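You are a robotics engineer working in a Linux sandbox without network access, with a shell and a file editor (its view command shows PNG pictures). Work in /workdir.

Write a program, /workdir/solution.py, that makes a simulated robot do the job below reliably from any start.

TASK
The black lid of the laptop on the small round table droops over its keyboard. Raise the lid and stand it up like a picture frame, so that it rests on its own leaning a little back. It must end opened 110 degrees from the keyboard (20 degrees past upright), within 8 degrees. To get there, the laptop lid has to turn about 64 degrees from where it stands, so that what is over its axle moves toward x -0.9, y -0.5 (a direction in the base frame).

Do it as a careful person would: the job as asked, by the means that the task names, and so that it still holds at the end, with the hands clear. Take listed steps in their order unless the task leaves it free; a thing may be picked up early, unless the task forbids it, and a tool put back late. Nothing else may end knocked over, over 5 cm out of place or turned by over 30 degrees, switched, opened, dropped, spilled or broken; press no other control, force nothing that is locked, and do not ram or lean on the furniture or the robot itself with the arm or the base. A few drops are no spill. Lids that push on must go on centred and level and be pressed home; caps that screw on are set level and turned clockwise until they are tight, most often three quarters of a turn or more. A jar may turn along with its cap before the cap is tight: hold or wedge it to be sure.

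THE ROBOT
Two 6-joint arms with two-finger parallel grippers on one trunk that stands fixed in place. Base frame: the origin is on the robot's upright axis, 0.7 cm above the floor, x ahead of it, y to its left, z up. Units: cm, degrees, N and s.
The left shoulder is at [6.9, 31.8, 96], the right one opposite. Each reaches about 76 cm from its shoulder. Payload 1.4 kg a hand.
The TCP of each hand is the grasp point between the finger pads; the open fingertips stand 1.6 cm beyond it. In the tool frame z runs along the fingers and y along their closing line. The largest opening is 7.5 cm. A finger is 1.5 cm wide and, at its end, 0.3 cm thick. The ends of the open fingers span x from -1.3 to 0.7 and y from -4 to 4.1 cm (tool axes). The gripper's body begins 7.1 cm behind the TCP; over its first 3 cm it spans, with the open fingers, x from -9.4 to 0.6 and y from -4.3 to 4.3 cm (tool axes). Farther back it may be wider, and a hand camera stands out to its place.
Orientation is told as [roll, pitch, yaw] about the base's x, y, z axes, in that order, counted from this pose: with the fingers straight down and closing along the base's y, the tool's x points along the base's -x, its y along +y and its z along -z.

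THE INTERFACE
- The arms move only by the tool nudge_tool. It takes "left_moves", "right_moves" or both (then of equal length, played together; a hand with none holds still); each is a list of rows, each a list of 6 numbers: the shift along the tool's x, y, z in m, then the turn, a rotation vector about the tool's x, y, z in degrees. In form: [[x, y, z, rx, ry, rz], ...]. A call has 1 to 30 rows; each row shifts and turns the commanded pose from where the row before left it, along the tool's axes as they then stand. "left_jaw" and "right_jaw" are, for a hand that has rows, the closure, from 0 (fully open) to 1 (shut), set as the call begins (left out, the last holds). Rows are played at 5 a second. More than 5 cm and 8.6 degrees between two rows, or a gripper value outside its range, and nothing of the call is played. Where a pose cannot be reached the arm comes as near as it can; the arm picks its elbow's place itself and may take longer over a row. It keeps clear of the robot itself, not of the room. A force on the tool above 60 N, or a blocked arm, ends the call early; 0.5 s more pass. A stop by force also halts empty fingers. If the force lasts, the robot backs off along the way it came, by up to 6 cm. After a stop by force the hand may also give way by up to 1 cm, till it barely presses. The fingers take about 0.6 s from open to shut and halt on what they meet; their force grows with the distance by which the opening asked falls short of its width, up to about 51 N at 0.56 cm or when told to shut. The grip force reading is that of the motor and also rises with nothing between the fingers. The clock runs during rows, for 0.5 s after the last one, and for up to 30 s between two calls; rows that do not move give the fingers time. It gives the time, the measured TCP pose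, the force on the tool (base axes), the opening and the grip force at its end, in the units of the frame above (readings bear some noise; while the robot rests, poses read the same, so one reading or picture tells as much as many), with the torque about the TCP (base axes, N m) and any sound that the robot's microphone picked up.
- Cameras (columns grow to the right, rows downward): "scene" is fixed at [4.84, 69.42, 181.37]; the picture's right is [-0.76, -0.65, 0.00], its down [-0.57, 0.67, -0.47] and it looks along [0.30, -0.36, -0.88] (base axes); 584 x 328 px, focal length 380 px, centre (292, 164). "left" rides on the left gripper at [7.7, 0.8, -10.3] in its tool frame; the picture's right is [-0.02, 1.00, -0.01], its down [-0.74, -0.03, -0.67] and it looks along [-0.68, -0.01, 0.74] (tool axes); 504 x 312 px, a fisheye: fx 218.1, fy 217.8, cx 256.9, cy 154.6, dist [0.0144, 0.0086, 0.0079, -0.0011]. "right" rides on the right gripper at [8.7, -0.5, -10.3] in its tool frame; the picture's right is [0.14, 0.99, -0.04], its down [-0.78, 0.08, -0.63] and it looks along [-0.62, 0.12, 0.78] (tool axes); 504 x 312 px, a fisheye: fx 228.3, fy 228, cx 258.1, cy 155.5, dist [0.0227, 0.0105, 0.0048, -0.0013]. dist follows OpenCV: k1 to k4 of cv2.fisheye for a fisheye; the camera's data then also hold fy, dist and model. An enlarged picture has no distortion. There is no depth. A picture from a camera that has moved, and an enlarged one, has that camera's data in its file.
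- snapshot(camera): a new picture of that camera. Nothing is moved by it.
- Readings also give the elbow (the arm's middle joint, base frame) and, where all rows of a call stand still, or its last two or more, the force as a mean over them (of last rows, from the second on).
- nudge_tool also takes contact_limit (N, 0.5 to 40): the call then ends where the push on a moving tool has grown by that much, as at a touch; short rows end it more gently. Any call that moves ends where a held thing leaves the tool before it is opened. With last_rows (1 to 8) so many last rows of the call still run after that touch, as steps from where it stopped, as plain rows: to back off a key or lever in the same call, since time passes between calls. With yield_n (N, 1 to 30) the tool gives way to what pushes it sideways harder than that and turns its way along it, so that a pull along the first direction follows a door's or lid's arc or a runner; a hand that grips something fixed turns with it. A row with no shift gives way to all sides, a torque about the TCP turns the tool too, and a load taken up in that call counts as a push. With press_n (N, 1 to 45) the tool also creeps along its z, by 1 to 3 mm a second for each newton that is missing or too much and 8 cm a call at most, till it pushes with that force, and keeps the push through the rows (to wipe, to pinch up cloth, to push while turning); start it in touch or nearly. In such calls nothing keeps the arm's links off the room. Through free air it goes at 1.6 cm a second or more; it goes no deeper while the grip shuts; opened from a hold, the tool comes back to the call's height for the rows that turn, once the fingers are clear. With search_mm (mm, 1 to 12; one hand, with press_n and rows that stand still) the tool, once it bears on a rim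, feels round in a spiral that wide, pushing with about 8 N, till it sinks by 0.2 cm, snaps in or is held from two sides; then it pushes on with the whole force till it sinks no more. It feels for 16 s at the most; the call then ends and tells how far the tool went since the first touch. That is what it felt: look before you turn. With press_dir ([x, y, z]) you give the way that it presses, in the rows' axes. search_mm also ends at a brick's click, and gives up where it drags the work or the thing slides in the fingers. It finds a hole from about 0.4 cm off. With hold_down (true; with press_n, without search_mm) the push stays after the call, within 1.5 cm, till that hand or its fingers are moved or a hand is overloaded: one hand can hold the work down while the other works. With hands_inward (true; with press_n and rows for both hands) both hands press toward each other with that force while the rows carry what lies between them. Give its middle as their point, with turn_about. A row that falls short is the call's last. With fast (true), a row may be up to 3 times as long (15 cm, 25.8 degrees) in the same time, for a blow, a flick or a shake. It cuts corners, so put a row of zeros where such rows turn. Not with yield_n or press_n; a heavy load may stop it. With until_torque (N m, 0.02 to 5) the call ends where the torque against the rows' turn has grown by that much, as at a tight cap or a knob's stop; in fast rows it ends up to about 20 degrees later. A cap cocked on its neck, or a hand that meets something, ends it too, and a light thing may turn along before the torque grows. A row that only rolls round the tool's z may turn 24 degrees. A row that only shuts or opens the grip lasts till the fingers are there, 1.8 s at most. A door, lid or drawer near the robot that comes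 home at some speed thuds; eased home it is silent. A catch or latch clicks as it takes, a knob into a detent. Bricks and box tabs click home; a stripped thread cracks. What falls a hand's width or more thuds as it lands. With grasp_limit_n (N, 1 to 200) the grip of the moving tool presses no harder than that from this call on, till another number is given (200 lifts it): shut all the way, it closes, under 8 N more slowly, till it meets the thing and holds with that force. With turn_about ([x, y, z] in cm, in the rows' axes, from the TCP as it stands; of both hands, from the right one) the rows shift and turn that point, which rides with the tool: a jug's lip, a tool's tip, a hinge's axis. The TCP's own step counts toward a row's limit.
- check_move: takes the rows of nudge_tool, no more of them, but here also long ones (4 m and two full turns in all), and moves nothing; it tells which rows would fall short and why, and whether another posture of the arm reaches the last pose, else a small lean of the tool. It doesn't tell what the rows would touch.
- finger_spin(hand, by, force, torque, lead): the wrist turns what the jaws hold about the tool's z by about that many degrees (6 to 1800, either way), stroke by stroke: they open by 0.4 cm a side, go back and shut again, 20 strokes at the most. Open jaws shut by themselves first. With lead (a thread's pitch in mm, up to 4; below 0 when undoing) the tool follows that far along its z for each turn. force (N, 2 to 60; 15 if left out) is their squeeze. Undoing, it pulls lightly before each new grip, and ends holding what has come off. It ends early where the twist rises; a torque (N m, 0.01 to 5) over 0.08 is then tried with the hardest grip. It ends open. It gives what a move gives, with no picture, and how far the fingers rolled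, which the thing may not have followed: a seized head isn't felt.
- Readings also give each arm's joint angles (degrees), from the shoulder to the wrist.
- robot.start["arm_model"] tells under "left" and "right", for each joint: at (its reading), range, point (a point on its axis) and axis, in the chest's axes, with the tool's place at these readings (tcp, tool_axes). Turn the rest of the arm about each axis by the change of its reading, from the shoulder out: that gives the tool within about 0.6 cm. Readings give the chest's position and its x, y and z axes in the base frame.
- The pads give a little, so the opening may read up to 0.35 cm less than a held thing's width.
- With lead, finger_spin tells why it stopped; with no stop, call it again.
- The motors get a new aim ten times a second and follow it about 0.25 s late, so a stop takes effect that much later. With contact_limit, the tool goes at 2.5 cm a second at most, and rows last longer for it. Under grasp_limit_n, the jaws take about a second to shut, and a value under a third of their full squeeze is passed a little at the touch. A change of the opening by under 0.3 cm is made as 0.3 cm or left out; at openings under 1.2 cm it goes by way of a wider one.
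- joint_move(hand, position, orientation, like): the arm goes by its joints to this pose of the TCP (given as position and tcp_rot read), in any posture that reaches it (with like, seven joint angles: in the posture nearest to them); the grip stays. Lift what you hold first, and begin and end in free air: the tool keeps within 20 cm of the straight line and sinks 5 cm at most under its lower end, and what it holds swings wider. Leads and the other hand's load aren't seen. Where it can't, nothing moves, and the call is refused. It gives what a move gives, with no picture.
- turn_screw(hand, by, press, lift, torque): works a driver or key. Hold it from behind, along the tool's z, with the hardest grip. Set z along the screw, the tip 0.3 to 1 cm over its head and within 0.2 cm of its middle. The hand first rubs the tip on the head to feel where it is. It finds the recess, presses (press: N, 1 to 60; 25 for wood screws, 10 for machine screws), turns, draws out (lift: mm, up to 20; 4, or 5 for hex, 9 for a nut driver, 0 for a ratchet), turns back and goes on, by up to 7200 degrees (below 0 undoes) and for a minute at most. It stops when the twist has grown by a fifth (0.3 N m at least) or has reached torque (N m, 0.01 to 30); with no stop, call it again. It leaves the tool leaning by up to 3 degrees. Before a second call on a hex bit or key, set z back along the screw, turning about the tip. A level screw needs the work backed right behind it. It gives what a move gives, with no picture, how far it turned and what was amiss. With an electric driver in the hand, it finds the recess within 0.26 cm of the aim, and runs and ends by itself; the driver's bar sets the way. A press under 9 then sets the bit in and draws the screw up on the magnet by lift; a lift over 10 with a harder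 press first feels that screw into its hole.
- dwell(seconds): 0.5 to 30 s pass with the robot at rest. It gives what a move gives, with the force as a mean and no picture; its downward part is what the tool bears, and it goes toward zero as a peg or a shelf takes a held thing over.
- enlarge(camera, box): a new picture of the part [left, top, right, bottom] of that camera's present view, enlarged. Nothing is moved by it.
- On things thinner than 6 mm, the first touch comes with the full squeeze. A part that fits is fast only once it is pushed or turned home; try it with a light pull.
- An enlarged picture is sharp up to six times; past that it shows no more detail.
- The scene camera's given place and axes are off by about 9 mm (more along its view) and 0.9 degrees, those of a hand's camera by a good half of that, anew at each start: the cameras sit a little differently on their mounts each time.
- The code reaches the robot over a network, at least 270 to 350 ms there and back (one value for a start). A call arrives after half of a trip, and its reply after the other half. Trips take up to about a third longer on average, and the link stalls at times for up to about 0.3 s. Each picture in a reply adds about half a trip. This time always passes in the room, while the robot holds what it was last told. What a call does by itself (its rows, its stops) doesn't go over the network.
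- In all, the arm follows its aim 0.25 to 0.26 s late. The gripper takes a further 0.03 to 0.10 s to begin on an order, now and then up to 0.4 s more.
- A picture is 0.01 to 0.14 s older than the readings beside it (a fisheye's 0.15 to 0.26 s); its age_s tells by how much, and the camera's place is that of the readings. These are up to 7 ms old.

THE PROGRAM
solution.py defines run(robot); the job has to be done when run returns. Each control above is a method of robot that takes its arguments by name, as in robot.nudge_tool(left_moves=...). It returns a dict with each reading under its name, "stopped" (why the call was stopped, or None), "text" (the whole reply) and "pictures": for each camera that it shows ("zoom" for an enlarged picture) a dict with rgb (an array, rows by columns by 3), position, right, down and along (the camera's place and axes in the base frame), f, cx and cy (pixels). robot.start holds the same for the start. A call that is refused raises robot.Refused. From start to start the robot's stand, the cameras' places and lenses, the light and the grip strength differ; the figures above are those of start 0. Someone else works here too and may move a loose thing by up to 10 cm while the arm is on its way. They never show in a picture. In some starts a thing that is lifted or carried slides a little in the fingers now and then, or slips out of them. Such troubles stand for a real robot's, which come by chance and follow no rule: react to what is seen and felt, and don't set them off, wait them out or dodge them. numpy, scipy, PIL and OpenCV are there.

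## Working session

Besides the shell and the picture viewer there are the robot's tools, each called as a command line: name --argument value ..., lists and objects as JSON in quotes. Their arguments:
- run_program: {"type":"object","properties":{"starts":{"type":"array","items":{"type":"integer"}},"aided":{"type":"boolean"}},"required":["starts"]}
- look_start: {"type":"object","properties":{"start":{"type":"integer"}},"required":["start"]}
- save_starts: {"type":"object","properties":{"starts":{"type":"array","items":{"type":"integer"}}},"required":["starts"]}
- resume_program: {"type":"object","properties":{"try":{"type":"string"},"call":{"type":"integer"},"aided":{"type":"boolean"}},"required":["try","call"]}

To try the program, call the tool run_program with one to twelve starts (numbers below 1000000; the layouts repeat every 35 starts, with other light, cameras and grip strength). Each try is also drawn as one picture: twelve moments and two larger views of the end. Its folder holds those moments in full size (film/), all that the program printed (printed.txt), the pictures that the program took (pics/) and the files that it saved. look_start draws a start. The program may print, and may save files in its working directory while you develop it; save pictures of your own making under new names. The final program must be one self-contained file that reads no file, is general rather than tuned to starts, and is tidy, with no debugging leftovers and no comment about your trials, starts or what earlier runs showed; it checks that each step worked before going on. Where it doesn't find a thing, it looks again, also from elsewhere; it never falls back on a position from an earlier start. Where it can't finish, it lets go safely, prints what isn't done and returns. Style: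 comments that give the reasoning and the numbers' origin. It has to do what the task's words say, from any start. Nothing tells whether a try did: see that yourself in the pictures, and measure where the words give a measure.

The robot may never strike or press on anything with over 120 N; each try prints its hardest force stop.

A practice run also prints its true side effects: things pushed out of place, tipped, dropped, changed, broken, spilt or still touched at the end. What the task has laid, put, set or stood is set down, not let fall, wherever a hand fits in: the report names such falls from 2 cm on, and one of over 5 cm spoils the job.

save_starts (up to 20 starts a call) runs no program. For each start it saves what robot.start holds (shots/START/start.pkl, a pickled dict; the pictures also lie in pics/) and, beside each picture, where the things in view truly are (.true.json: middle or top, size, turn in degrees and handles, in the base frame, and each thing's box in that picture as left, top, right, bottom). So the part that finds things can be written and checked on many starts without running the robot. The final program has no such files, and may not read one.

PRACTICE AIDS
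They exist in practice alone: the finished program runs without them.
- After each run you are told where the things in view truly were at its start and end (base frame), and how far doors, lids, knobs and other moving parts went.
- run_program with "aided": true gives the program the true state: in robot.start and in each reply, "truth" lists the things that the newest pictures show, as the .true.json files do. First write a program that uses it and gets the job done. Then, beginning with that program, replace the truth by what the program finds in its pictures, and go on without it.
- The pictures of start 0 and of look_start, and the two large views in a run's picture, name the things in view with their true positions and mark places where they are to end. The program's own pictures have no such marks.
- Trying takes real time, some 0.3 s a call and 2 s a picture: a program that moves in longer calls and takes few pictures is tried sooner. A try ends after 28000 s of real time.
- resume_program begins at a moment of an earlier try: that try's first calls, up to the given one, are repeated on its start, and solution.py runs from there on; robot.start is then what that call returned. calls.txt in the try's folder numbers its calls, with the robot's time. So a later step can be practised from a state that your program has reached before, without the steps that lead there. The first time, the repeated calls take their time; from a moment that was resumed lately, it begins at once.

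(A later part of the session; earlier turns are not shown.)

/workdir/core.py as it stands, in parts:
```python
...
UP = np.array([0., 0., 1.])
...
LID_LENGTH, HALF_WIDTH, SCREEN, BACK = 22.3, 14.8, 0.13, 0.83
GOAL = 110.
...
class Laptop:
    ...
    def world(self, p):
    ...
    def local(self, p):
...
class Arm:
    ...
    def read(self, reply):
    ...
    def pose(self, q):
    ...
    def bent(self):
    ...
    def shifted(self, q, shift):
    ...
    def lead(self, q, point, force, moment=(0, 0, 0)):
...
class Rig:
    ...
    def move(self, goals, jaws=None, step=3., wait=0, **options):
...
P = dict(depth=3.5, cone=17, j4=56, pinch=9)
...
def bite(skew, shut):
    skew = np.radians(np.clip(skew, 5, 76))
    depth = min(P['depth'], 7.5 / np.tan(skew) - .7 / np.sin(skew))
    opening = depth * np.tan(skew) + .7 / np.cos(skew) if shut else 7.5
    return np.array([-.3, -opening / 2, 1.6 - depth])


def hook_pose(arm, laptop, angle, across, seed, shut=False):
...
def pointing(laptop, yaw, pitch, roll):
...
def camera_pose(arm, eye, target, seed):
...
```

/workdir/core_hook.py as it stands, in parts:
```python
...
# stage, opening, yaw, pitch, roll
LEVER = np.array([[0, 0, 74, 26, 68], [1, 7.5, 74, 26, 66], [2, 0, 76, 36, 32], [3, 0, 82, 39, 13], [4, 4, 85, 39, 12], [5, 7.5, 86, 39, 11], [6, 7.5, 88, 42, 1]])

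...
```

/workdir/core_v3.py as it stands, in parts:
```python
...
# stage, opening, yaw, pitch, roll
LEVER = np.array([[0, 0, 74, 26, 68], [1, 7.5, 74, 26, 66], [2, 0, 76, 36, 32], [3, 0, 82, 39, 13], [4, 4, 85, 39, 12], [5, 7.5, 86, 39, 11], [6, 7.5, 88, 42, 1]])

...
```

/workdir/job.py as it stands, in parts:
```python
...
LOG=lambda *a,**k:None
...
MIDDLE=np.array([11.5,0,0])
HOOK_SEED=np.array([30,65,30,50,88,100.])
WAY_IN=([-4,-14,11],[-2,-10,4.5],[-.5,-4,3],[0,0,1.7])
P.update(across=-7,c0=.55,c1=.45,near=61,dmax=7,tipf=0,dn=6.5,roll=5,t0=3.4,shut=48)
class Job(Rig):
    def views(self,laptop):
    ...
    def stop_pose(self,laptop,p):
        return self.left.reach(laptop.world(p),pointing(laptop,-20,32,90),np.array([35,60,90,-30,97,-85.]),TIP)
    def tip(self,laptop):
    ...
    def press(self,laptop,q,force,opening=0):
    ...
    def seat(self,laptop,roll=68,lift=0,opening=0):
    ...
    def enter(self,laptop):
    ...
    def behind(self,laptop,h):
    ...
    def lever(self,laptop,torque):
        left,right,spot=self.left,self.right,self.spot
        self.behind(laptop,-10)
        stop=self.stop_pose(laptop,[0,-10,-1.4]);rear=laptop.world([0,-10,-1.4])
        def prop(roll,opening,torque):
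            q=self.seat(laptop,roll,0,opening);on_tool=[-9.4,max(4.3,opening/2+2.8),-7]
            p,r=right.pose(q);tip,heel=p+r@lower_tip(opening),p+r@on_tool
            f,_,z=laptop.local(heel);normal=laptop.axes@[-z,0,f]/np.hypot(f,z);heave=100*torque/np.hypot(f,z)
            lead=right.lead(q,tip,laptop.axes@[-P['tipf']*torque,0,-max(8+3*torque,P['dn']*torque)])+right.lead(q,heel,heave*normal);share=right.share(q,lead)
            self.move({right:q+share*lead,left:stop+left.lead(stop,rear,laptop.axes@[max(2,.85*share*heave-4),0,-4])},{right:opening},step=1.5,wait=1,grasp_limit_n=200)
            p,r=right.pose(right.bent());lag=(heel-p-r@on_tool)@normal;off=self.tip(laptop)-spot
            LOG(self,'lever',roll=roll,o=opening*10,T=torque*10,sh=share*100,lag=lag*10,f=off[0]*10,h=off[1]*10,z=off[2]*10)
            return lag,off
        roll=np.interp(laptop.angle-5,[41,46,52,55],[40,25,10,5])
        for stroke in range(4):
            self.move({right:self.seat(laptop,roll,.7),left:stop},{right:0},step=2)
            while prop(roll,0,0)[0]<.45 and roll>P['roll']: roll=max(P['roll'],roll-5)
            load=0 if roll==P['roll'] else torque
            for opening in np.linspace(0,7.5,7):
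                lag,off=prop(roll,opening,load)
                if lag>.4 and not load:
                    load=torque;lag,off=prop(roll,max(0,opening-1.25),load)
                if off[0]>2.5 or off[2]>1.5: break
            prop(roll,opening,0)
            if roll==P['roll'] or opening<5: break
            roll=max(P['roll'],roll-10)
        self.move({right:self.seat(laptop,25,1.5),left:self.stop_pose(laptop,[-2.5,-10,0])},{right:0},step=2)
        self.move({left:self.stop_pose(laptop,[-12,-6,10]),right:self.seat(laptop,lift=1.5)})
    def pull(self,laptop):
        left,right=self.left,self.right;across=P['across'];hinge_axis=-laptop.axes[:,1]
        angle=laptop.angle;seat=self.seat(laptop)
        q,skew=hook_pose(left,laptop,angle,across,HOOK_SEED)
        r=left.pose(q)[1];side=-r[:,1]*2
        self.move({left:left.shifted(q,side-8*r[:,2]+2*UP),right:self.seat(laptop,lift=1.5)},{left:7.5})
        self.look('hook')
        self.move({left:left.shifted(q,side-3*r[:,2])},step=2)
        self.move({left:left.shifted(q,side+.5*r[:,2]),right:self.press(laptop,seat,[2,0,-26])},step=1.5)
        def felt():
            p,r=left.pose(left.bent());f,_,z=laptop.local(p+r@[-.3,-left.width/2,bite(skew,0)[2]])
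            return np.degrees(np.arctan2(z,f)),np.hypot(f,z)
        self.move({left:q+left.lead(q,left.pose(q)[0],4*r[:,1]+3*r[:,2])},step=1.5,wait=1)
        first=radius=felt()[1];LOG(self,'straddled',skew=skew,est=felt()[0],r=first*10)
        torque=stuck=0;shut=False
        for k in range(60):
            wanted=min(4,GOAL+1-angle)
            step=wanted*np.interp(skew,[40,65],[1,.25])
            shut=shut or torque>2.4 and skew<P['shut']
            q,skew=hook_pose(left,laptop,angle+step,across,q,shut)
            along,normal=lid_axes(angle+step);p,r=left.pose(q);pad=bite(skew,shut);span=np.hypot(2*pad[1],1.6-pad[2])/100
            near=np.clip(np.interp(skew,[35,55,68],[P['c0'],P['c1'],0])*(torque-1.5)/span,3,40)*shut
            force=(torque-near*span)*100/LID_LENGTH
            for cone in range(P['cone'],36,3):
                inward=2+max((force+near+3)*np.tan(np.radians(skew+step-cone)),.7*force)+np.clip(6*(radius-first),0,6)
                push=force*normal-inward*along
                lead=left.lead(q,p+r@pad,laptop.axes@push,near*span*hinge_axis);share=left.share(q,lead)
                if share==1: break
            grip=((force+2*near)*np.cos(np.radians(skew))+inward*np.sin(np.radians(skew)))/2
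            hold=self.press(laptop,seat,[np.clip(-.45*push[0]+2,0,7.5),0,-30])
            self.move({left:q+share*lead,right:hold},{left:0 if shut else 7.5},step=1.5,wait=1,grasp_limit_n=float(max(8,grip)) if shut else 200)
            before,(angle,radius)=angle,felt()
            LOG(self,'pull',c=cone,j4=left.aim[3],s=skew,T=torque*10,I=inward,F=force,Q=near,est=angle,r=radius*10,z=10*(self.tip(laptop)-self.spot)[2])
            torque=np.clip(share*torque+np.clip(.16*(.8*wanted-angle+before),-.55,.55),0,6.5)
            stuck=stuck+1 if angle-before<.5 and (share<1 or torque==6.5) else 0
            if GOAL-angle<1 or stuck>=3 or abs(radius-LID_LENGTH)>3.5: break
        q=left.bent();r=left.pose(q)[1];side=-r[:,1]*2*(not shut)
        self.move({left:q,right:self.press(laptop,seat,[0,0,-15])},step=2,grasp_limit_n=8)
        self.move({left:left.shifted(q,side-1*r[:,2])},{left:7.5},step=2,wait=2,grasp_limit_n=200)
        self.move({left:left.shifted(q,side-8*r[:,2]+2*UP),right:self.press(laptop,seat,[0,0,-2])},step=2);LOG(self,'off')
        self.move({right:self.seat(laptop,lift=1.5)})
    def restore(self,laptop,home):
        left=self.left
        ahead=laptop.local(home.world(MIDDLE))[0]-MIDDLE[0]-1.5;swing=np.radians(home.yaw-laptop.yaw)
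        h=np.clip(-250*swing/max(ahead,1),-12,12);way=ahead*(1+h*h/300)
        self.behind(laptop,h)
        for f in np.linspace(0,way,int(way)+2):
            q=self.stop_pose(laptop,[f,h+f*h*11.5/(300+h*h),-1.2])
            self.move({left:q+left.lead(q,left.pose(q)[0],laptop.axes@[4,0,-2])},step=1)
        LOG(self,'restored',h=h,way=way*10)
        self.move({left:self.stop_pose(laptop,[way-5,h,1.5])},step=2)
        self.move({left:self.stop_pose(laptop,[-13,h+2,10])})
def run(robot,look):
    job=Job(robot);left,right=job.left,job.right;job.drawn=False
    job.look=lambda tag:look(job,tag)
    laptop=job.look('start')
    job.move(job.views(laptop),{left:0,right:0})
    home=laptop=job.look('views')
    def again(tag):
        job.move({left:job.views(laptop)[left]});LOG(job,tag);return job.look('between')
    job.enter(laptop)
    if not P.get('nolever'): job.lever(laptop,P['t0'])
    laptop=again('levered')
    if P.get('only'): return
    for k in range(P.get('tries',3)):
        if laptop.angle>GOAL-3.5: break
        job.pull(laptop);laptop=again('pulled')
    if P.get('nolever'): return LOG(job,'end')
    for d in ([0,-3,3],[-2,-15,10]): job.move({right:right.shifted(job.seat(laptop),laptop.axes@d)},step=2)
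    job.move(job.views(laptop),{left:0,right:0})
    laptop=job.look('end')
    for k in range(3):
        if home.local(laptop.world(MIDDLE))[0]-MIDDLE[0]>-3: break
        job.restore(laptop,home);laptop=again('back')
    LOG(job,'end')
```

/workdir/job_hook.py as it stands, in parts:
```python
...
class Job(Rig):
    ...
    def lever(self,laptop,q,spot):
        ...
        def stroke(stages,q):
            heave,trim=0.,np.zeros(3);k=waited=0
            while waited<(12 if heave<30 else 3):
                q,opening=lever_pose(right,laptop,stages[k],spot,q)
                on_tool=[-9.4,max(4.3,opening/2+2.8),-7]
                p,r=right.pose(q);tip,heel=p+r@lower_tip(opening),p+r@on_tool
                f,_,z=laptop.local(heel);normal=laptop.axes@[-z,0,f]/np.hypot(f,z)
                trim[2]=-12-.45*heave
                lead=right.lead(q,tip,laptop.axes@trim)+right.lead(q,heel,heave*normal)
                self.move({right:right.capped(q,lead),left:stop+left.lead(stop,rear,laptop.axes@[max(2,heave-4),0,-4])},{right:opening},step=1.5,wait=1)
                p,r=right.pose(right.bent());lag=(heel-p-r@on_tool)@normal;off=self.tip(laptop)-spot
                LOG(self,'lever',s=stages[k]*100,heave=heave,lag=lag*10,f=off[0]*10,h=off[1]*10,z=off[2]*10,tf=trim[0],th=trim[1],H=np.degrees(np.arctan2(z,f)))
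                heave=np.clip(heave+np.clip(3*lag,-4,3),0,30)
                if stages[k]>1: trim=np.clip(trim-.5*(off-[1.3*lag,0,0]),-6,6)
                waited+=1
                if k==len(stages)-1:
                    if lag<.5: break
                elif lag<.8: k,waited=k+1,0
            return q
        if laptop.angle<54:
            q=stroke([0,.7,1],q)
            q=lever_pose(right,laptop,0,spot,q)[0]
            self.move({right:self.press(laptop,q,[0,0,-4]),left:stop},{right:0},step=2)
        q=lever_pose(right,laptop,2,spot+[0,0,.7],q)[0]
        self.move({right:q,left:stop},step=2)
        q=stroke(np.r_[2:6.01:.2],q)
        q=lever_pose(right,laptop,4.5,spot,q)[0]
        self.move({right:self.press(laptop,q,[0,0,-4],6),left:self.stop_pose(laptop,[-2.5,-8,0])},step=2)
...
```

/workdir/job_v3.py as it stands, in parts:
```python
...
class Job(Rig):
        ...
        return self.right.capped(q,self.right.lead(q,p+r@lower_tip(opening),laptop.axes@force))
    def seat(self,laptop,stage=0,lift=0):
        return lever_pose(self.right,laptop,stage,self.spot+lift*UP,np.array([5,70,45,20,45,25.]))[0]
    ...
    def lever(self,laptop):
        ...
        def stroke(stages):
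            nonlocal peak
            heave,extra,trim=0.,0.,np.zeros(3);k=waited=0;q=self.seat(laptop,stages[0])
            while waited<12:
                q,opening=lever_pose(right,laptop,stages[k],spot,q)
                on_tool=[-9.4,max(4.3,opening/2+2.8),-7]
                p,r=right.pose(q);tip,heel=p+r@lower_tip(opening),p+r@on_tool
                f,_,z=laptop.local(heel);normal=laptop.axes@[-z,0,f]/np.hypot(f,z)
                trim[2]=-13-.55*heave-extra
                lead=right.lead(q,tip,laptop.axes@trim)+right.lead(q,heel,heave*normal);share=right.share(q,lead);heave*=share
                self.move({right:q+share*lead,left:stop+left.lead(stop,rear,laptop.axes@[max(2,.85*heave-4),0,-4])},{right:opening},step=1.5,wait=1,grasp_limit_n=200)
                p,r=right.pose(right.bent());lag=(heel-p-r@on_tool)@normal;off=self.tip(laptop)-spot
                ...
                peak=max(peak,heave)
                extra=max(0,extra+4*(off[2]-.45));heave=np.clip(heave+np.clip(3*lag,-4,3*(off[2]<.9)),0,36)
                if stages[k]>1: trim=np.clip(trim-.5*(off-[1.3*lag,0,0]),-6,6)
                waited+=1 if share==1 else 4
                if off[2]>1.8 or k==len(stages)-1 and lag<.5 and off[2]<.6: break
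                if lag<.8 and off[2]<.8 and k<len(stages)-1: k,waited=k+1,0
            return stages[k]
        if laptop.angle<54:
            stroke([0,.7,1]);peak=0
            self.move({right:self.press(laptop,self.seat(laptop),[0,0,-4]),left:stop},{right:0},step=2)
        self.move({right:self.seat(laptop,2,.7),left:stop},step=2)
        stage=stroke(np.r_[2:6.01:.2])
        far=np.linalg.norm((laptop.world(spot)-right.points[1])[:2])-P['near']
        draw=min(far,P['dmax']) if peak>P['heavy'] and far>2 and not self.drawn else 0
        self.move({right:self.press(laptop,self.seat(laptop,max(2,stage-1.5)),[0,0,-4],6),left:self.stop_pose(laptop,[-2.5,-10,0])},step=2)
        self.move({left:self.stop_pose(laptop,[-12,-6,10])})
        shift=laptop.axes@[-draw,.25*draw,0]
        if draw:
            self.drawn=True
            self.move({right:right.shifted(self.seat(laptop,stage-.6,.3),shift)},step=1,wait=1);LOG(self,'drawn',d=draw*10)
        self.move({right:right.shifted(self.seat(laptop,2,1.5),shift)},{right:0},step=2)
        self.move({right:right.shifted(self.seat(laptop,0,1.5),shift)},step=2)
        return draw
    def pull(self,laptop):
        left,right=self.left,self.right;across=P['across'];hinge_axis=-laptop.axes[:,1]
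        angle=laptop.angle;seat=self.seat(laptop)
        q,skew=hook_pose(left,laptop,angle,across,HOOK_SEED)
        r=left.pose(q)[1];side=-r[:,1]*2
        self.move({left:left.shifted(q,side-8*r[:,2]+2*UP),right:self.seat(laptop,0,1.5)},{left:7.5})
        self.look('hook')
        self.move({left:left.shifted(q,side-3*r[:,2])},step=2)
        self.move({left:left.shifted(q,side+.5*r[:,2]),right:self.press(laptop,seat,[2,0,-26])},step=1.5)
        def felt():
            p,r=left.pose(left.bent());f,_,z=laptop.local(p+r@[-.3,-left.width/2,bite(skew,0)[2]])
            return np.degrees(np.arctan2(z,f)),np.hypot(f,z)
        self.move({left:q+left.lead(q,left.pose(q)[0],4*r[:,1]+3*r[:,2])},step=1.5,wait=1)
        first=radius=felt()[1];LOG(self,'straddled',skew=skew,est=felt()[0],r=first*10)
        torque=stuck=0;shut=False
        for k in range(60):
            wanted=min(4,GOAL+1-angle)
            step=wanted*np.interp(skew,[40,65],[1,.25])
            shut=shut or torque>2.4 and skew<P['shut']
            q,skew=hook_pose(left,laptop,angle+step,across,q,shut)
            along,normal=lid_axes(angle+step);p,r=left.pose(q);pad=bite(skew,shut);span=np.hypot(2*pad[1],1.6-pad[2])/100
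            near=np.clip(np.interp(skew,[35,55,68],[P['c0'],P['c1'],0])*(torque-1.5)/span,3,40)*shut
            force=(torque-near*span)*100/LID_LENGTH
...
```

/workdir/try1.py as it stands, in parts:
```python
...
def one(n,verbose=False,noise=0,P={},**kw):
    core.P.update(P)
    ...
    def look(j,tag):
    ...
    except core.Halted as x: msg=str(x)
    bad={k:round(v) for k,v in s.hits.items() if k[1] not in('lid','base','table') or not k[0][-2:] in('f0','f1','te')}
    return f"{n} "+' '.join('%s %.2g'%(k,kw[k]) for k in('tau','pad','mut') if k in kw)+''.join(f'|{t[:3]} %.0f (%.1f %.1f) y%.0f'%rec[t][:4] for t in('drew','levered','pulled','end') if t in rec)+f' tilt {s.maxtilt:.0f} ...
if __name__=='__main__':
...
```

```bash
cd /workdir; cp job.py job_ratchet.py; cp job_v3.py job.py; cp core_v3.py core.py; python - <<'E'
s=open('core.py').read()
s=s.replace("[[0, 0, 74, 26, 68], [1, 7.5, 74, 26, 66],","[[-1, 0, 74, 26, 68], [0, 0, 72, 29, 56], [1, 7.5, 72, 29, 54],")
open('core.py','w').write(s)
s=open('job.py').read()
s=s.replace("def seat(self,laptop,stage=0,","def seat(self,laptop,stage=-1,").replace("self.seat(laptop,0,1.5)","self.seat(laptop,lift=1.5)")
s=s.replace("stroke([0,.7,1]);peak=0","stroke([0,.6,.8,1]);peak=0").replace("self.press(laptop,self.seat(laptop),[0,0,-4]),left:stop","self.press(laptop,self.seat(laptop,0),[0,0,-4]),left:stop")
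s=s.replace("heave,extra,trim=0.,0.,np.zeros(3);","heave,trim=0.,np.zeros(3);").replace("trim[2]=-13-.55*heave-extra","trim[2]=-12-.7*heave")
s=s.replace("extra=max(0,extra+4*(off[2]-.45));heave=np.clip(heave+np.clip(3*lag,-4,3*(off[2]<.9)),0,36)","heave=max(0,heave+np.clip(3*lag,-4,3))")
s=s.replace("if off[2]>1.8 or k==len(stages)-1 and lag<.5 and off[2]<.6: break\n                if lag<.8 and off[2]<.8 and","if off[2]>1.2 or heave>P['hmax'] or k==len(stages)-1 and lag<.5: break\n                if lag<.8 and")
a=s.index("        far=np.linalg");b=s.index("    def pull(self")
s=s[:a]+'''        self.move({right:self.press(laptop,self.seat(laptop,max(2,stage-1.5)),[0,0,-4],6),left:self.stop_pose(laptop,[-2.5,-10,0])},step=2)
        self.move({right:self.seat(laptop,2,1.5),left:self.stop_pose(laptop,[-12,-6,10])},{right:0},step=2)
        self.move({right:self.seat(laptop,lift=1.5)},step=2)
        return stage<5.5
    def leave(self,laptop):
        for d in ([0,-3,3],[-2,-15,10]): self.move({self.right:self.right.shifted(self.seat(laptop),laptop.axes@d)},step=2)
        self.move(self.views(laptop),{self.left:0,self.right:0})
    def straddle(self,laptop,across):
        left=self.left
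        q,skew=hook_pose(left,laptop,laptop.angle,across,HOOK_SEED)
        r=left.pose(q)[1];side=-r[:,1]*2
        self.move({left:left.shifted(q,side-8*r[:,2]+2*UP)},{left:7.5})
        self.look('hook')
        self.move({left:left.shifted(q,side-3*r[:,2])},step=2)
        self.move({left:left.shifted(q,side+.5*r[:,2])},step=1.5)
        return q,skew
    def unhook(self,shut=False):
        left=self.left;q=left.bent();r=left.pose(q)[1];side=-r[:,1]*2*(not shut)
        self.move({left:q},step=2,grasp_limit_n=8)
        self.move({left:left.shifted(q,side-1*r[:,2])},{left:7.5},step=2,wait=2,grasp_limit_n=200)
        self.move({left:left.shifted(q,side-8*r[:,2]+2*UP)},step=2);LOG(self,'off')
    def drag(self,laptop,way):
        left=self.left
        q,skew=self.straddle(laptop,0)
        for d in np.linspace(0,way,int(way/1.5)+2):
            there=Laptop(laptop.world([-d,-.12*d,0]),laptop.yaw,laptop.angle)
            q,skew=hook_pose(left,there,laptop.angle,0,q);p,r=left.pose(q)
            self.move({left:q+left.lead(q,p+r@bite(skew,False),laptop.axes@[-4 if d else -2,0,-4])},step=1.2)
            LOG(self,'drag',d=d*10,s=skew)
        self.unhook()
'''+s[b:]
a=s.index("        q,skew=hook_pose(left,laptop,angle,across,HOOK_SEED)");b=s.index("        def felt")
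s=s[:a]+'''        q,skew=self.straddle(laptop,across)
        self.move({right:self.press(laptop,seat,[2,0,-26])},step=1.5)
'''+s[b:]
s=s.replace("def pull(self,laptop):","def pull(self,laptop,goal,sparing):").replace("wanted=min(4,GOAL+1-angle)","wanted=min(4,goal+1-angle)")
s=s.replace("        torque=stuck=0;shut=False\n","        torque=stuck=0;shut=False\n        if angle>90: goal+=felt()[0]-angle\n")
a=s.index("            if GOAL-angle<1 or");b=s.index("    def restore")
s=s[:a]+'''            if goal-angle<1 or stuck>=3 or abs(radius-LID_LENGTH)>3.5 or sparing and torque>np.interp(skew,[45,52,70],[7,3.3,2.2]): break
        self.unhook(shut)
        self.move({right:self.press(laptop,seat,[0,0,-2])},step=2)
        self.move({right:self.seat(laptop,lift=1.5)})
        return goal-angle>8
'''+s[b:]
a=s.index("    def restore");
s=s[:a]+'''    def restore(self,laptop,home):
        left=self.left
        f,h,_=home.local(laptop.world(MIDDLE))-MIDDLE+[1.5,.7,0]
        ahead=min(-f,6);heading=np.clip(-h/max(-f,5)*2,-.12,.12)*(-f>6)
        swing=heading+np.radians(home.yaw-laptop.yaw)
        h=np.clip(-250*swing/max(ahead,1),-12,12);way=ahead*(1+h*h/300)
        self.behind(laptop,h)
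        for f in np.linspace(0,way,int(way)+2):
            q=self.stop_pose(laptop,[f,h+f*h*11.5/(300+h*h),-1.2])
            self.move({left:q+left.lead(q,left.pose(q)[0],laptop.axes@[4,0,-2])},step=1)
        LOG(self,'restored',h=h,way=way*10)
        self.move({left:self.stop_pose(laptop,[way-5,h,1.5])},step=2)
        self.move({left:self.stop_pose(laptop,[way-14,h+2,8])})
def run(robot,look):
    job=Job(robot);left,right=job.left,job.right
    job.look=lambda tag:look(job,tag)
    laptop=job.look('start')
    job.move(job.views(laptop),{left:0,right:0})
    home=laptop=job.look('views')
    def again(tag):
        job.move({left:job.views(laptop)[left]});LOG(job,tag);return job.look('between')
    def drawn(): return MIDDLE[0]-home.local(laptop.world(MIDDLE))[0]
    def skew(): return hook_pose(left,laptop,laptop.angle,P['across'],HOOK_SEED)[1]
    job.enter(laptop);stiff=False
    if skew()>48 and laptop.angle<64:
        stiff=job.lever(laptop);laptop=again('levered')
    for k in range(P.get('tries',5)):
        if laptop.angle>GOAL-3.5: break
        way=min(12-drawn(),(skew()-P['aim'])/2.5)
        if stiff and way>2.5:
            job.leave(laptop);job.drag(laptop,way);laptop=again('drew');way=0
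            job.enter(laptop)
        stiff|=job.pull(laptop,GOAL-4*(laptop.angle<90),way>2.5);laptop=again('pulled')
    job.leave(laptop)
    laptop=job.look('end');LOG(job,'open')
    for k in range(5):
        if drawn()<3: break
        job.restore(laptop,home);laptop=again('back')
    LOG(job,'end')
'''
s=s.replace("across=-7,","across=-8,hmax=20,aim=36,")
open('job.py','w').write(s)
s=open('try1.py').read()
s=s.replace("('drew','levered','pulled','end')","('levered','drew','pulled','open','end')").replace("if k[1] not in('lid','base','table') or not k[0][-2:] in('f0','f1','te')","if k[1] not in('lid','base','table') or not k[0][-2:] in('f0','f1','te','or')")
open('try1.py','w').write(s)
E
python batch.py "[dict(n=n,tau=t,pad=.5) for n in (34,12,8,17) for t in (2.8,3.8,5)]" | sed 's/pad 0.5//'
```

```text
{n: 34, tau: 2.8, pad: 0.5} EXC ^^^^^^^^^^^^^^^^^^^^^^
  File "/workdir/job.py", line 105, in pull
    self.move({left:q+left.lead(q,left.pose(q)[0],4*r[:,1]+3*r[:,2])},step=1.5,wait=1)
                                                    ^
UnboundLocalError: cannot access local variable r where it is not associated with a value

{n: 34, tau: 3.8, pad: 0.5} EXC ^^^^^^^^^^^^^^^^^^^^^^
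  File "/workdir/job.py", line 105, in pull
    self.move({left:q+left.lead(q,left.pose(q)[0],4*r[:,1]+3*r[:,2])},step=1.5,wait=1)
                                                    ^
UnboundLocalError: cannot access local variable r where it is not associated with a value

{n: 34, tau: 5, pad: 0.5} EXC ^^^^^^^^^^^^^^^^^^^^^^
  File "/workdir/job.py", line 105, in pull
    self.move({left:q+left.lead(q,left.pose(q)[0],4*r[:,1]+3*r[:,2])},step=1.5,wait=1)
                                                    ^
UnboundLocalError: cannot access local variable r where it is not associated with a value

{n: 12, tau: 2.8, pad: 0.5} EXC ^^^^^^^^^^^^^^^^^^^^^^
  File "/workdir/job.py", line 105, in pull
    self.move({left:q+left.lead(q,left.pose(q)[0],4*r[:,1]+3*r[:,2])},step=1.5,wait=1)
                                                    ^
UnboundLocalError: cannot access local variable r where it is not associated with a value

{n: 12, tau: 3.8, pad: 0.5} EXC ^^^^^^^^^^^^^^^^^^^^^^
  File "/workdir/job.py", line 105, in pull
    self.move({left:q+left.lead(q,left.pose(q)[0],4*r[:,1]+3*r[:,2])},step=1.5,wait=1)
                                                    ^
UnboundLocalError: cannot access local variable r where it is not associated with a value

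{n: 12, tau: 5, pad: 0.5} EXC ^^^^^^^^^^^^^^^^^^^^^^
  File "/workdir/job.py", line 105, in pull
    self.move({left:q+left.lead(q,left.pose(q)[0],4*r[:,1]+3*r[:,2])},step=1.5,wait=1)
                                                    ^
UnboundLocalError: cannot access local variable r where it is not associated with a value

{n: 8, tau: 2.8, pad: 0.5} EXC ^^^^^^^^^^^^^^^^^^^^^^
  File "/workdir/job.py", line 105, in pull
    self.move({left:q+left.lead(q,left.pose(q)[0],4*r[:,1]+3*r[:,2])},step=1.5,wait=1)
                                                    ^
UnboundLocalError: cannot access local variable r where it is not associated with a value

{n: 8, tau: 3.8, pad: 0.5} EXC ^^^^^^^^^^^^^^^^^^^^^^
  File "/workdir/job.py", line 105, in pull
    self.move({left:q+left.lead(q,left.pose(q)[0],4*r[:,1]+3*r[:,2])},step=1.5,wait=1)
                                                    ^
UnboundLocalError: cannot access local variable r where it is not associated with a value

{n: 8, tau: 5, pad: 0.5} EXC ^^^^^^^^^^^^^^^^^^^^^^
  File "/workdir/job.py", line 105, in pull
    self.move({left:q+left.lead(q,left.pose(q)[0],4*r[:,1]+3*r[:,2])},step=1.5,wait=1)
                                                    ^
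UnboundLocalError: cannot access local variable r where it is not associated with a value

{n: 17, tau: 2.8, pad: 0.5} EXC ^^^^^^^^^^^^^^^^^^^^^^
  File "/workdir/job.py", line 105, in pull
    self.move({left:q+left.lead(q,left.pose(q)[0],4*r[:,1]+3*r[:,2])},step=1.5,wait=1)
                                                    ^
UnboundLocalError: cannot access local variable r where it is not associated with a value

{n: 17, tau: 3.8, pad: 0.5} EXC ^^^^^^^^^^^^^^^^^^^^^^
  File "/workdir/job.py", line 105, in pull
    self.move({left:q+left.lead(q,left.pose(q)[0],4*r[:,1]+3*r[:,2])},step=1.5,wait=1)
                                                    ^
UnboundLocalError: cannot access local variable r where it is not associated with a value

{n: 17, tau: 5, pad: 0.5} EXC ^^^^^^^^^^^^^^^^^^^^^^
  File "/workdir/job.py", line 105, in pull
    self.move({left:q+left.lead(q,left.pose(q)[0],4*r[:,1]+3*r[:,2])},step=1.5,wait=1)
                                                    ^
UnboundLocalError: cannot access local variable r where it is not associated with a value
```

```bash
cd /workdir; sed -i 's/        q,skew=self.straddle(laptop,across)/&;r=left.pose(q)[1]/' job.py; sed -i 's/print(r.replace("\x27",""),flush=True)/\n            print(r.replace("\x27",""),flush=True)\n            if "EXC" in r: break/' batch.py; python batch.py "[dict(n=n,tau=t,pad=.5) for n in (34,12,8,17) for t in (2.8,3.8,5)]" | sed 's/pad 0.5//'
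```

```text
 34 tau 2.8 |lev 61 (-0.1 0.0) y-0|dre 61 (-11.0 0.2) y-0|pul 110 (-11.1 0.2) y0|ope 110 (-11.1 0.2) y0|end 110 (-1.8 -1.1) y-1 tilt 0 lead 37 t 186 {(leftcam, lid): 3} 
 34 tau 3.8 |lev 53 (-0.2 0.1) y-1|dre 53 (-9.9 -0.1) y-2|pul 100 (-14.1 0.6) y1|ope 109 (-13.9 0.6) y1|end 109 (-1.7 -1.1) y-1 tilt 1 lead 37 t 243 {(leftcam, lid): 5} 
 34 tau 5 |lev 50 (-0.3 0.1) y-1|dre 50 (-7.4 -0.0) y-3|pul 51 (-12.4 0.7) y-0|ope 103 (-18.5 1.7) y-1|end 103 (-2.2 -1.2) y-5 tilt 1 lead 39 t 375  
 12 tau 2.8 |lev 62 (-0.1 -0.0) y-0|dre 62 (-10.3 0.0) y0|pul 110 (-10.3 0.1) y0|ope 110 (-10.3 0.1) y0|end 110 (-1.7 -1.3) y-1 tilt 0 lead 37 t 184 {(leftcam, lid): 5} 
 12 tau 3.8 |lev 62 (-0.1 -0.0) y-0|dre 62 (-10.3 0.0) y0|pul 106 (-11.5 0.4) y2|ope 109 (-11.5 0.4) y2|end 109 (-1.9 -1.2) y0 tilt 0 lead 37 t 222 {(leftcam, lid): 5} 
 12 tau 5 |lev 62 (-0.1 -0.0) y-0|dre 62 (-10.3 0.0) y0|pul 106 (-12.2 0.5) y3|ope 108 (-12.1 0.6) y4|end 108 (-2.0 -0.7) y1 tilt 0 lead 38 t 227 {(base, small parts box): 4, (leftcam, lid): 2} 
 8 tau 2.8 |lev 60 (-0.1 -0.0) y-0|dre 60 (-8.1 -0.2) y-2|pul 106 (-8.1 -0.2) y-2|ope 123 (-8.1 -0.1) y-2|end 123 (-1.2 -4.8) y-11 tilt 57 lead 37 t 199 {(lid, table): 17} 
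 8 tau 3.8 |lev 57 (-0.1 -0.0) y-0|dre 57 (-3.4 0.4) y-1|pul 57 (-3.4 0.5) y-1|ope 109 (-13.6 1.3) y4|end 109 (-1.5 -0.6) y-1 tilt 2 lead 37 t 339  
 8 tau 5 |lev 52 (-0.1 -0.1) y-1|dre 52 (2.8 -0.1) y1|pul 52 (2.8 -0.1) y0|ope 52 (11.4 -0.0) y-9|end 52 (11.4 -0.0) y-9 tilt 1 lead 37 t 398  
 17 tau 2.8 |lev 60 (-0.1 0.0) y-0|dre 60 (-11.4 0.1) y0|pul 109 (-11.4 0.1) y-0|ope 109 (-11.4 0.1) y-0|end 109 (-1.8 -1.5) y-0 tilt 0 lead 34 t 185 {(leftcam, lid): 5} 
 17 tau 3.8 |lev 56 (-0.1 0.0) y-0|dre 56 (-11.0 -0.2) y0|pul 106 (-11.4 0.0) y1|ope 111 (-11.4 0.1) y1|end 111 (-1.7 -1.5) y-1 tilt 2 lead 37 t 222 {(leftcam, lid): 5} 
 17 tau 5 |lev 50 (-0.1 0.0) y-1|dre 50 (-10.8 -0.3) y0 tilt 0 lead 40 t 123  stopped (left hand): the arm was blocked
```

```bash
cd /workdir; python try1.py 8 2.8 'pull|strad|off' '{}' 'dict(pad=.5)' | tail -n 16 | cut -c1-200;  python try1.py 17 5 'lever$' 'dict(tries=0,at=1)' 'dict(pad=.5)' | head -n 8 | cut -c1-200
```

```text
pull c 17 j4 75 s 19 T 49 I 18 F 15 Q 40 est 95 r 234 z -0 w1.7| th 93.5 d(-8.1 -0.2) yaw -2.0 tilt 0.0 f0>lid [35 -3 20] f1>lid [-42 2 -40] rf1>base [8 1 -30]
pull c 17 j4 65 s 18 T 48 I 18 F 14 Q 40 est 100 r 234 z -0 w1.5| th 98.8 d(-8.1 -0.2) yaw -2.0 tilt 0.0 f0>lid [38 -3 15] f1>lid [-42 2 -37] rf1>base [7 1 -30]
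pull c 17 j4 48 s 20 T 45 I 17 F 13 Q 40 est 106 r 234 z -0 w1.5| th 104.8 d(-8.1 -0.2) yaw -2.0 tilt 0.0 f0>lid [38 -2 15] f1>lid [-39 0 -38] rf1>base [6 1 -30]
off  w7.5| th 106.2 d(-8.1 -0.2) yaw -2.0 tilt 0.0 rf1>base [6 1 -30]
pulled  w7.5| th 106.2 d(-8.1 -0.2) yaw -2.0 tilt 0.0 
straddled skew 22 est 106 r 214 w7.5| th 106.2 d(-8.1 -0.2) yaw -1.9 tilt 0.0 f1>lid [-5 2 -3] rf1>base [2 2 -27]
pull c 17 j4 9 s 24 T 0 I 3 F 0 Q 0 est 106 r 224 z -0 w7.5| th 106.2 d(-8.1 -0.2) yaw -1.9 tilt 0.0 f1>lid [-3 0 -2] rf1>base [2 2 -30]
pull c 17 j4 16 s 25 T 5 I 9 F 2 Q 0 est 107 r 223 z -0 w7.5| th 106.3 d(-8.1 -0.2) yaw -1.9 tilt 0.0 f1>lid [-4 1 -9] rf1>base [2 2 -30]
pull c 17 j4 19 s 25 T 9 I 11 F 4 Q 0 est 107 r 223 z -0 w7.5| th 106.4 d(-8.1 -0.2) yaw -1.9 tilt 0.0 f1>lid [-5 1 -11] rf1>base [2 2 -30]
pull c 17 j4 23 s 25 T 14 I 12 F 6 Q 0 est 107 r 223 z -0 w7.5| th 106.5 d(-8.1 -0.2) yaw -1.9 tilt 0.0 f1>lid [-6 1 -13] rf1>base [3 2 -30]
pull c 17 j4 26 s 25 T 19 I 13 F 8 Q 0 est 107 r 223 z -0 w7.5| th 106.6 d(-8.1 -0.2) yaw -1.9 tilt 0.0 f1>lid [-7 1 -15] rf1>base [4 2 -30]
pull c 35 j4 29 s 25 T 23 I 15 F 10 Q 0 est 107 r 223 z -0 w7.5| th 106.9 d(-8.1 -0.2) yaw -1.9 tilt 0.0 f1>lid [-7 0 -17] rf1>base [4 2 -30]
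pull c 17 j4 32 s 23 T 26 I 14 F 9 Q 15 est 122 r 211 z -0 w1.0| th 121.7 d(-8.1 -0.2) yaw -1.8 tilt 0.0 f0>lid [18 -1 4] f1>lid [-16 -0 -21] rf1>base [4 2 -30]
off  w7.5| th 122.8 d(-8.1 -0.1) yaw -1.9 tilt 0.0 rf1>base [4 2 -30]
pulled  w7.5| th 122.8 d(-8.1 -0.1) yaw -1.9 tilt 0.0 
8 tau 2.8 pad 0.5|lev 60 (-0.1 -0.0) y-0|dre 60 (-8.1 -0.2) y-2|pul 106 (-8.1 -0.2) y-2|ope 123 (-8.1 -0.1) y-2|end 123 (-1.2 -4.8) y-11 tilt 57 lead 37 t 199 {('lid', 'table'): 17} 
lever s 0 heave 0 sh 100 lag 3 f -3 h -7 z -0 w-0.0| th 49.2 d(-0.0 0.0) yaw -0.1 tilt 0.0 rf1>base [1 1 -13]@[14 -12 -0]
lever s 60 heave 1 sh 100 lag 2 f -3 h -7 z -0 w-0.0| th 49.2 d(-0.0 0.0) yaw -0.1 tilt 0.0 rf1>base [1 1 -13]@[14 -12 -0]
lever s 80 heave 2 sh 100 lag 3 f -2 h -7 z -0 w-0.0| th 49.2 d(-0.0 0.0) yaw -0.1 tilt 0.0 rf0>lid [-8 3 6]@[9 -14 10] rf1>base [5 -1 -18]@[14 -12 -0]
lever s 100 heave 3 sh 100 lag 4 f 15 h -11 z -0 w-0.0| th 50.2 d(-0.0 0.1) yaw -0.3 tilt 0.0 f0>base [3 -0 0]@[-0 -10 -1] rf0>lid [-6 3 5]@[9 -13 11] rf1>base [2 -2 -16]@[16 -12 -0]
lever s 200 heave 0 sh 100 lag 1 f -1 h -7 z -0 w-0.0| th 50.2 d(-0.0 0.1) yaw -0.3 tilt 0.0 f0>base [2 -0 -0]@[-0 -10 -1] rf1>base [0 0 -12]@[14 -12 -0]
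lever s 220 heave 0 sh 100 lag 1 f 1 h -5 z -0 w-0.0| th 50.2 d(-0.0 0.1) yaw -0.3 tilt 0.0 f0>base [2 -0 -0]@[-0 -10 -1] rf1>base [0 0 -11]@[15 -12 -0]
lever s 240 heave 1 sh 100 lag 1 f 0 h -4 z -0 w-0.0| th 50.2 d(-0.0 0.1) yaw -0.3 tilt 0.0 f0>base [3 -0 -0]@[-0 -10 -1] rf1>base [-0 0 -11]@[15 -11 -0]
lever s 260 heave 1 sh 100 lag 0 f -0 h -2 z 0 w-0.0| th 50.2 d(-0.1 0.1) yaw -0.3 tilt 0.0 f0>base [3 -0 -0]@[-0 -10 -1] rf1>base [-0 0 -11]@[14 -11 -0]
```

```bash
cd /workdir; python - <<'E'
s=open('core.py').read()
s=s.replace("[[-1, 0, 74, 26, 68], [0, 0, 72, 29, 56], [1, 7.5, 72, 29, 54],","[[0, 0, 74, 26, 68],")
s=s.replace("[6, 7.5, 88, 42, 1]","[6, 7.5, 88, 42, 2]")
s=s.replace("opening = depth * np.tan(skew) + .7 / np.cos(skew) if shut else 7.5","opening = 7.5 + shut * (depth * np.tan(skew) + .7 / np.cos(skew) - 7.5)")
open('core.py','w').write(s)
s=open('job.py').read()
s=s.replace("def seat(self,laptop,stage=-1,","def seat(self,laptop,stage=0,")
a=s.index("        if laptop.angle<54:");b=s.index("        self.move({right:self.press(laptop,self.seat(laptop,max")
s=s[:a]+'''        first=np.interp(laptop.angle,[46,54,62],[1.6,2.8,3.6])
        self.move({right:self.seat(laptop,min(first,3),.7),left:stop},step=2)
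        stage=stroke(np.r_[6:first:-.2][::-1])
'''+s[b:]
s=s.replace("hmax=20","hmax=27")
s=s.replace("""    def straddle(self,laptop,across):
        left=self.left
        q,skew=hook_pose(left,laptop,laptop.angle,across,HOOK_SEED)""","""    def straddle(self,left,laptop,across):
        q,skew=hook_pose(left,laptop,laptop.angle,across,HOOK_SEED[left.side])""")
s=s.replace("HOOK_SEED=np.array([30,65,30,50,88,100.])","HOOK_SEED=dict(left=np.array([30,65,30,50,88,100.]),right=np.array([20,65,30,50,90,70.]))").replace("P['across'],HOOK_SEED)","P['across'],HOOK_SEED['left'])")
s=s.replace("def unhook(self,shut=False):\n        left=self.left;","def unhook(self,left,shut=0):\n        ").replace("side=-r[:,1]*2*(not shut)","side=-r[:,1]*2*(1-shut)")
s=s.replace("""        left=self.left
        q,skew=self.straddle(laptop,0)""","""        left=min((self.left,self.right),key=lambda arm:hook_pose(arm,laptop,laptop.angle,0,HOOK_SEED[arm.side])[1]+8*(arm is self.right))
        if left is self.right: self.move({self.left:camera_pose(self.left,laptop.world([-30,26,38]),laptop.world([0,0,8]),np.array([20,20,70,50,90,0.]))})
        q,skew=self.straddle(left,laptop,0)""").replace("self.unhook()","self.unhook(left)\n        if left is self.right: self.move({left:left.shifted(left.aim,laptop.axes@[-2,-14,3])});self.move({left:self.views(there)[left]})").replace("self.unhook(shut)","self.unhook(left,shut)").replace("self.straddle(laptop,across)","self.straddle(left,laptop,across)")
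s=s.replace("shut=False\n        if angle>90","shut=0\n        if angle>90")
s=s.replace("shut=shut or torque>2.4 and skew<P['shut']","if shut or torque>P['ts'] and skew<P['shut'] and angle<85: shut=min(1,shut+.25)")
s=s.replace("3,40)*shut","3,40)*(shut==1)").replace("{left:0 if shut else 7.5}","{left:0 if shut==1 else -2*pad[1]}").replace("if shut else 200)","if shut==1 else 200)")
s=s.replace("-.55,.55),0,6.5)","-.55,.15 if 0<shut<1 else .55),0,6.5)")
s=s.replace("across=-8,","across=-8,ts=2.0,").replace("shut=48","shut=52")
s=s.replace("pointing(laptop,-20,32,90)","pointing(laptop,*((-20,32) if laptop.angle<85 else (-5,28)),90)")
open('job.py','w').write(s)
E
python batch.py "[dict(n=n,tau=t,pad=.5) for n in (34,12,8,17) for t in (2.8,3.8,5)]" | sed 's/pad 0.5//'
```

```text
 34 tau 2.8 |lev 62 (-0.1 0.0) y-0|dre 62 (3.5 3.8) y12|pul 62 (3.5 3.8) y12|ope 108 (-12.0 0.1) y-28|end 108 (-2.3 1.3) y-4 tilt 2 lead 37 t 283 {(base, water bottle): 21, (lid, water bottle): 27, (rightcam, lid): 19, (rightcam, leftf1_0): 3, (rightbrk, lid): 15, (lid, small parts box): 25, (rightlink3, lid): 33} 
 34 tau 3.8 |lev 60 (-0.2 0.1) y-0|dre 60 (3.9 3.9) y14|pul 59 (4.1 3.9) y15|ope 59 (9.1 5.8) y22|end 59 (9.1 5.8) y22 tilt 2 lead 37 t 506 {(lid, water bottle): 18, (base, water bottle): 17, (rightcam, lid): 25, (rightbrk, leftf0_0): 8, (rightcam, leftf0_2): 7, (rightcam, leftf0_0): 5} 
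 34 tau 5 |lev 52 (-0.6 0.5) y-1|dre 52 (-34.5 9.8) y-99|pul 92 (-35.7 12.3) y-109|ope 93 (-45.2 12.7) y161 tilt 9 lead 49 t 441 {(lid, water bottle): 8, (base, water bottle): 2, (lid, small parts box): 13, (rightcam, lid): 15, (rightlink3, lid): 12, (rightlink2, base): 10, (rightbrk, lid): 12, (leftlink1, rightlink3): 42, (leftlink2, rightlink2): 21, (rightlink2, leftbrk): 36, (rightlink2, leftmotor): 133, (rightlink3, leftcam): 71, (rightmotor, leftcam): 92} stopped (left hand): the arm was blocked
 12 tau 2.8 |lev 62 (-0.1 -0.0) y-0|dre 62 (3.4 6.6) y14|pul 62 (3.5 6.7) y14|ope 111 (-11.4 1.0) y-58|end 111 (-1.9 -1.0) y-29 tilt 12 lead 37 t 276 {(lid, small parts box): 31, (rightcam, lid): 32, (rightcam, leftf0_0): 1, (lid, water bottle): 32, (base, water bottle): 11, (rightbrk, lid): 22, (rightlink2, base): 24, (rightlink3, lid): 14, (rightlink3, base): 8} 
 12 tau 3.8 |lev 62 (-0.1 0.0) y-0|dre 62 (3.4 6.6) y14|pul 61 (3.5 6.7) y14|ope 107 (-16.0 0.2) y-60|end 107 (-1.8 -1.7) y-17 tilt 17 lead 37 t 298 {(lid, small parts box): 33, (rightcam, lid): 24, (lid, water bottle): 19, (base, water bottle): 13, (rightbrk, lid): 25, (rightlink3, lid): 17, (rightlink2, base): 38} 
 12 tau 5 |lev 62 (-0.1 0.0) y-0|dre 62 (3.4 6.6) y14|pul 62 (3.5 6.7) y14|ope 107 (-17.2 1.0) y-69|end 107 (-2.6 -3.3) y-22 tilt 19 lead 39 t 343 {(lid, small parts box): 63, (rightcam, lid): 43, (rightcam, leftf0_0): 0, (lid, water bottle): 61, (base, water bottle): 13, (rightbrk, lid): 18, (rightlink3, lid): 30, (rightlink2, base): 14} 
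 8 tau 2.8 |lev 69 (-0.1 -0.0) y-0|dre 70 (5.4 6.0) y19|pul 70 (0.2 0.0) y1|ope 107 (-10.8 -1.7) y-25|end 107 (-2.2 -0.0) y-1 tilt 5 lead 37 t 303 {(lid, small parts box): 27, (base, small parts box): 19, (base, water bottle): 15, (rightcam, lid): 14, (rightbrk, lid): 7, (rightcam, leftf0_0): 7, (rightlink2, lid): 10} 
 8 tau 3.8 |lev 57 (-0.2 -0.1) y-1|dre 57 (3.1 5.5) y13|pul 56 (3.2 5.5) y13|ope 107 (-20.3 0.4) y-5|end 107 (-2.3 0.1) y0 tilt 5 lead 37 t 345 {(base, small parts box): 8, (lid, small parts box): 27, (base, water bottle): 13, (rightcam, lid): 11, (lid, water bottle): 5, (rightlink2, lid): 25, (rightlink2, base): 12} 
 8 tau 5 |lev 58 (-0.2 -0.1) y-1|dre 58 (3.2 5.6) y13|pul 58 (3.3 5.6) y13|ope 107 (-20.9 0.5) y-4|end 107 (-2.6 0.4) y2 tilt 6 lead 37 t 320 {(base, small parts box): 3, (lid, small parts box): 20, (base, water bottle): 15, (rightcam, lid): 4, (rightlink2, lid): 18, (rightlink2, base): 3} 
 17 tau 2.8 |lev 68 (-0.1 -0.0) y-0|pul 108 (0.1 0.1) y0|ope 108 (0.1 0.1) y0|end 108 (0.1 0.1) y0 tilt 0 lead 36 t 106  
 17 tau 3.8 |lev 58 (-0.2 -0.1) y-1|dre 58 (4.0 3.3) y13|pul 57 (4.0 3.3) y13|ope 108 (-21.8 -0.0) y-67|end 108 (-2.4 -2.4) y-6 tilt 4 lead 37 t 410 {(base, water bottle): 17, (lid, water bottle): 11, (rightcam, lid): 18, (lid, small parts box): 16, (rightlink3, lid): 5, (rightlink2, lid): 10, (leftlink3, rightf0_0): 8, (leftlink3, rightf0_p): 6} 
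 17 tau 5 |lev 50 (-0.5 -0.3) y-2|dre 50 (2.0 3.5) y4|pul 50 (2.2 3.4) y5|ope 106 (-17.7 3.1) y-77|end 106 (-1.7 -3.4) y-22 tilt 8 lead 37 t 512 {(base, water bottle): 13, (lid, water bottle): 29, (rightcam, lid): 15, (rightbrk, lid): 8, (rightlink2, table): 15, (rightlink2, base): 8, (rightlink3, lid): 9, (lid, small parts box): 23, (leftlink3, rightf0_0): 11, (leftlink3, rightf0_p): 10, (leftlink2, rightplate): 4, (leftlink2, rightf0_0): 7} 
```

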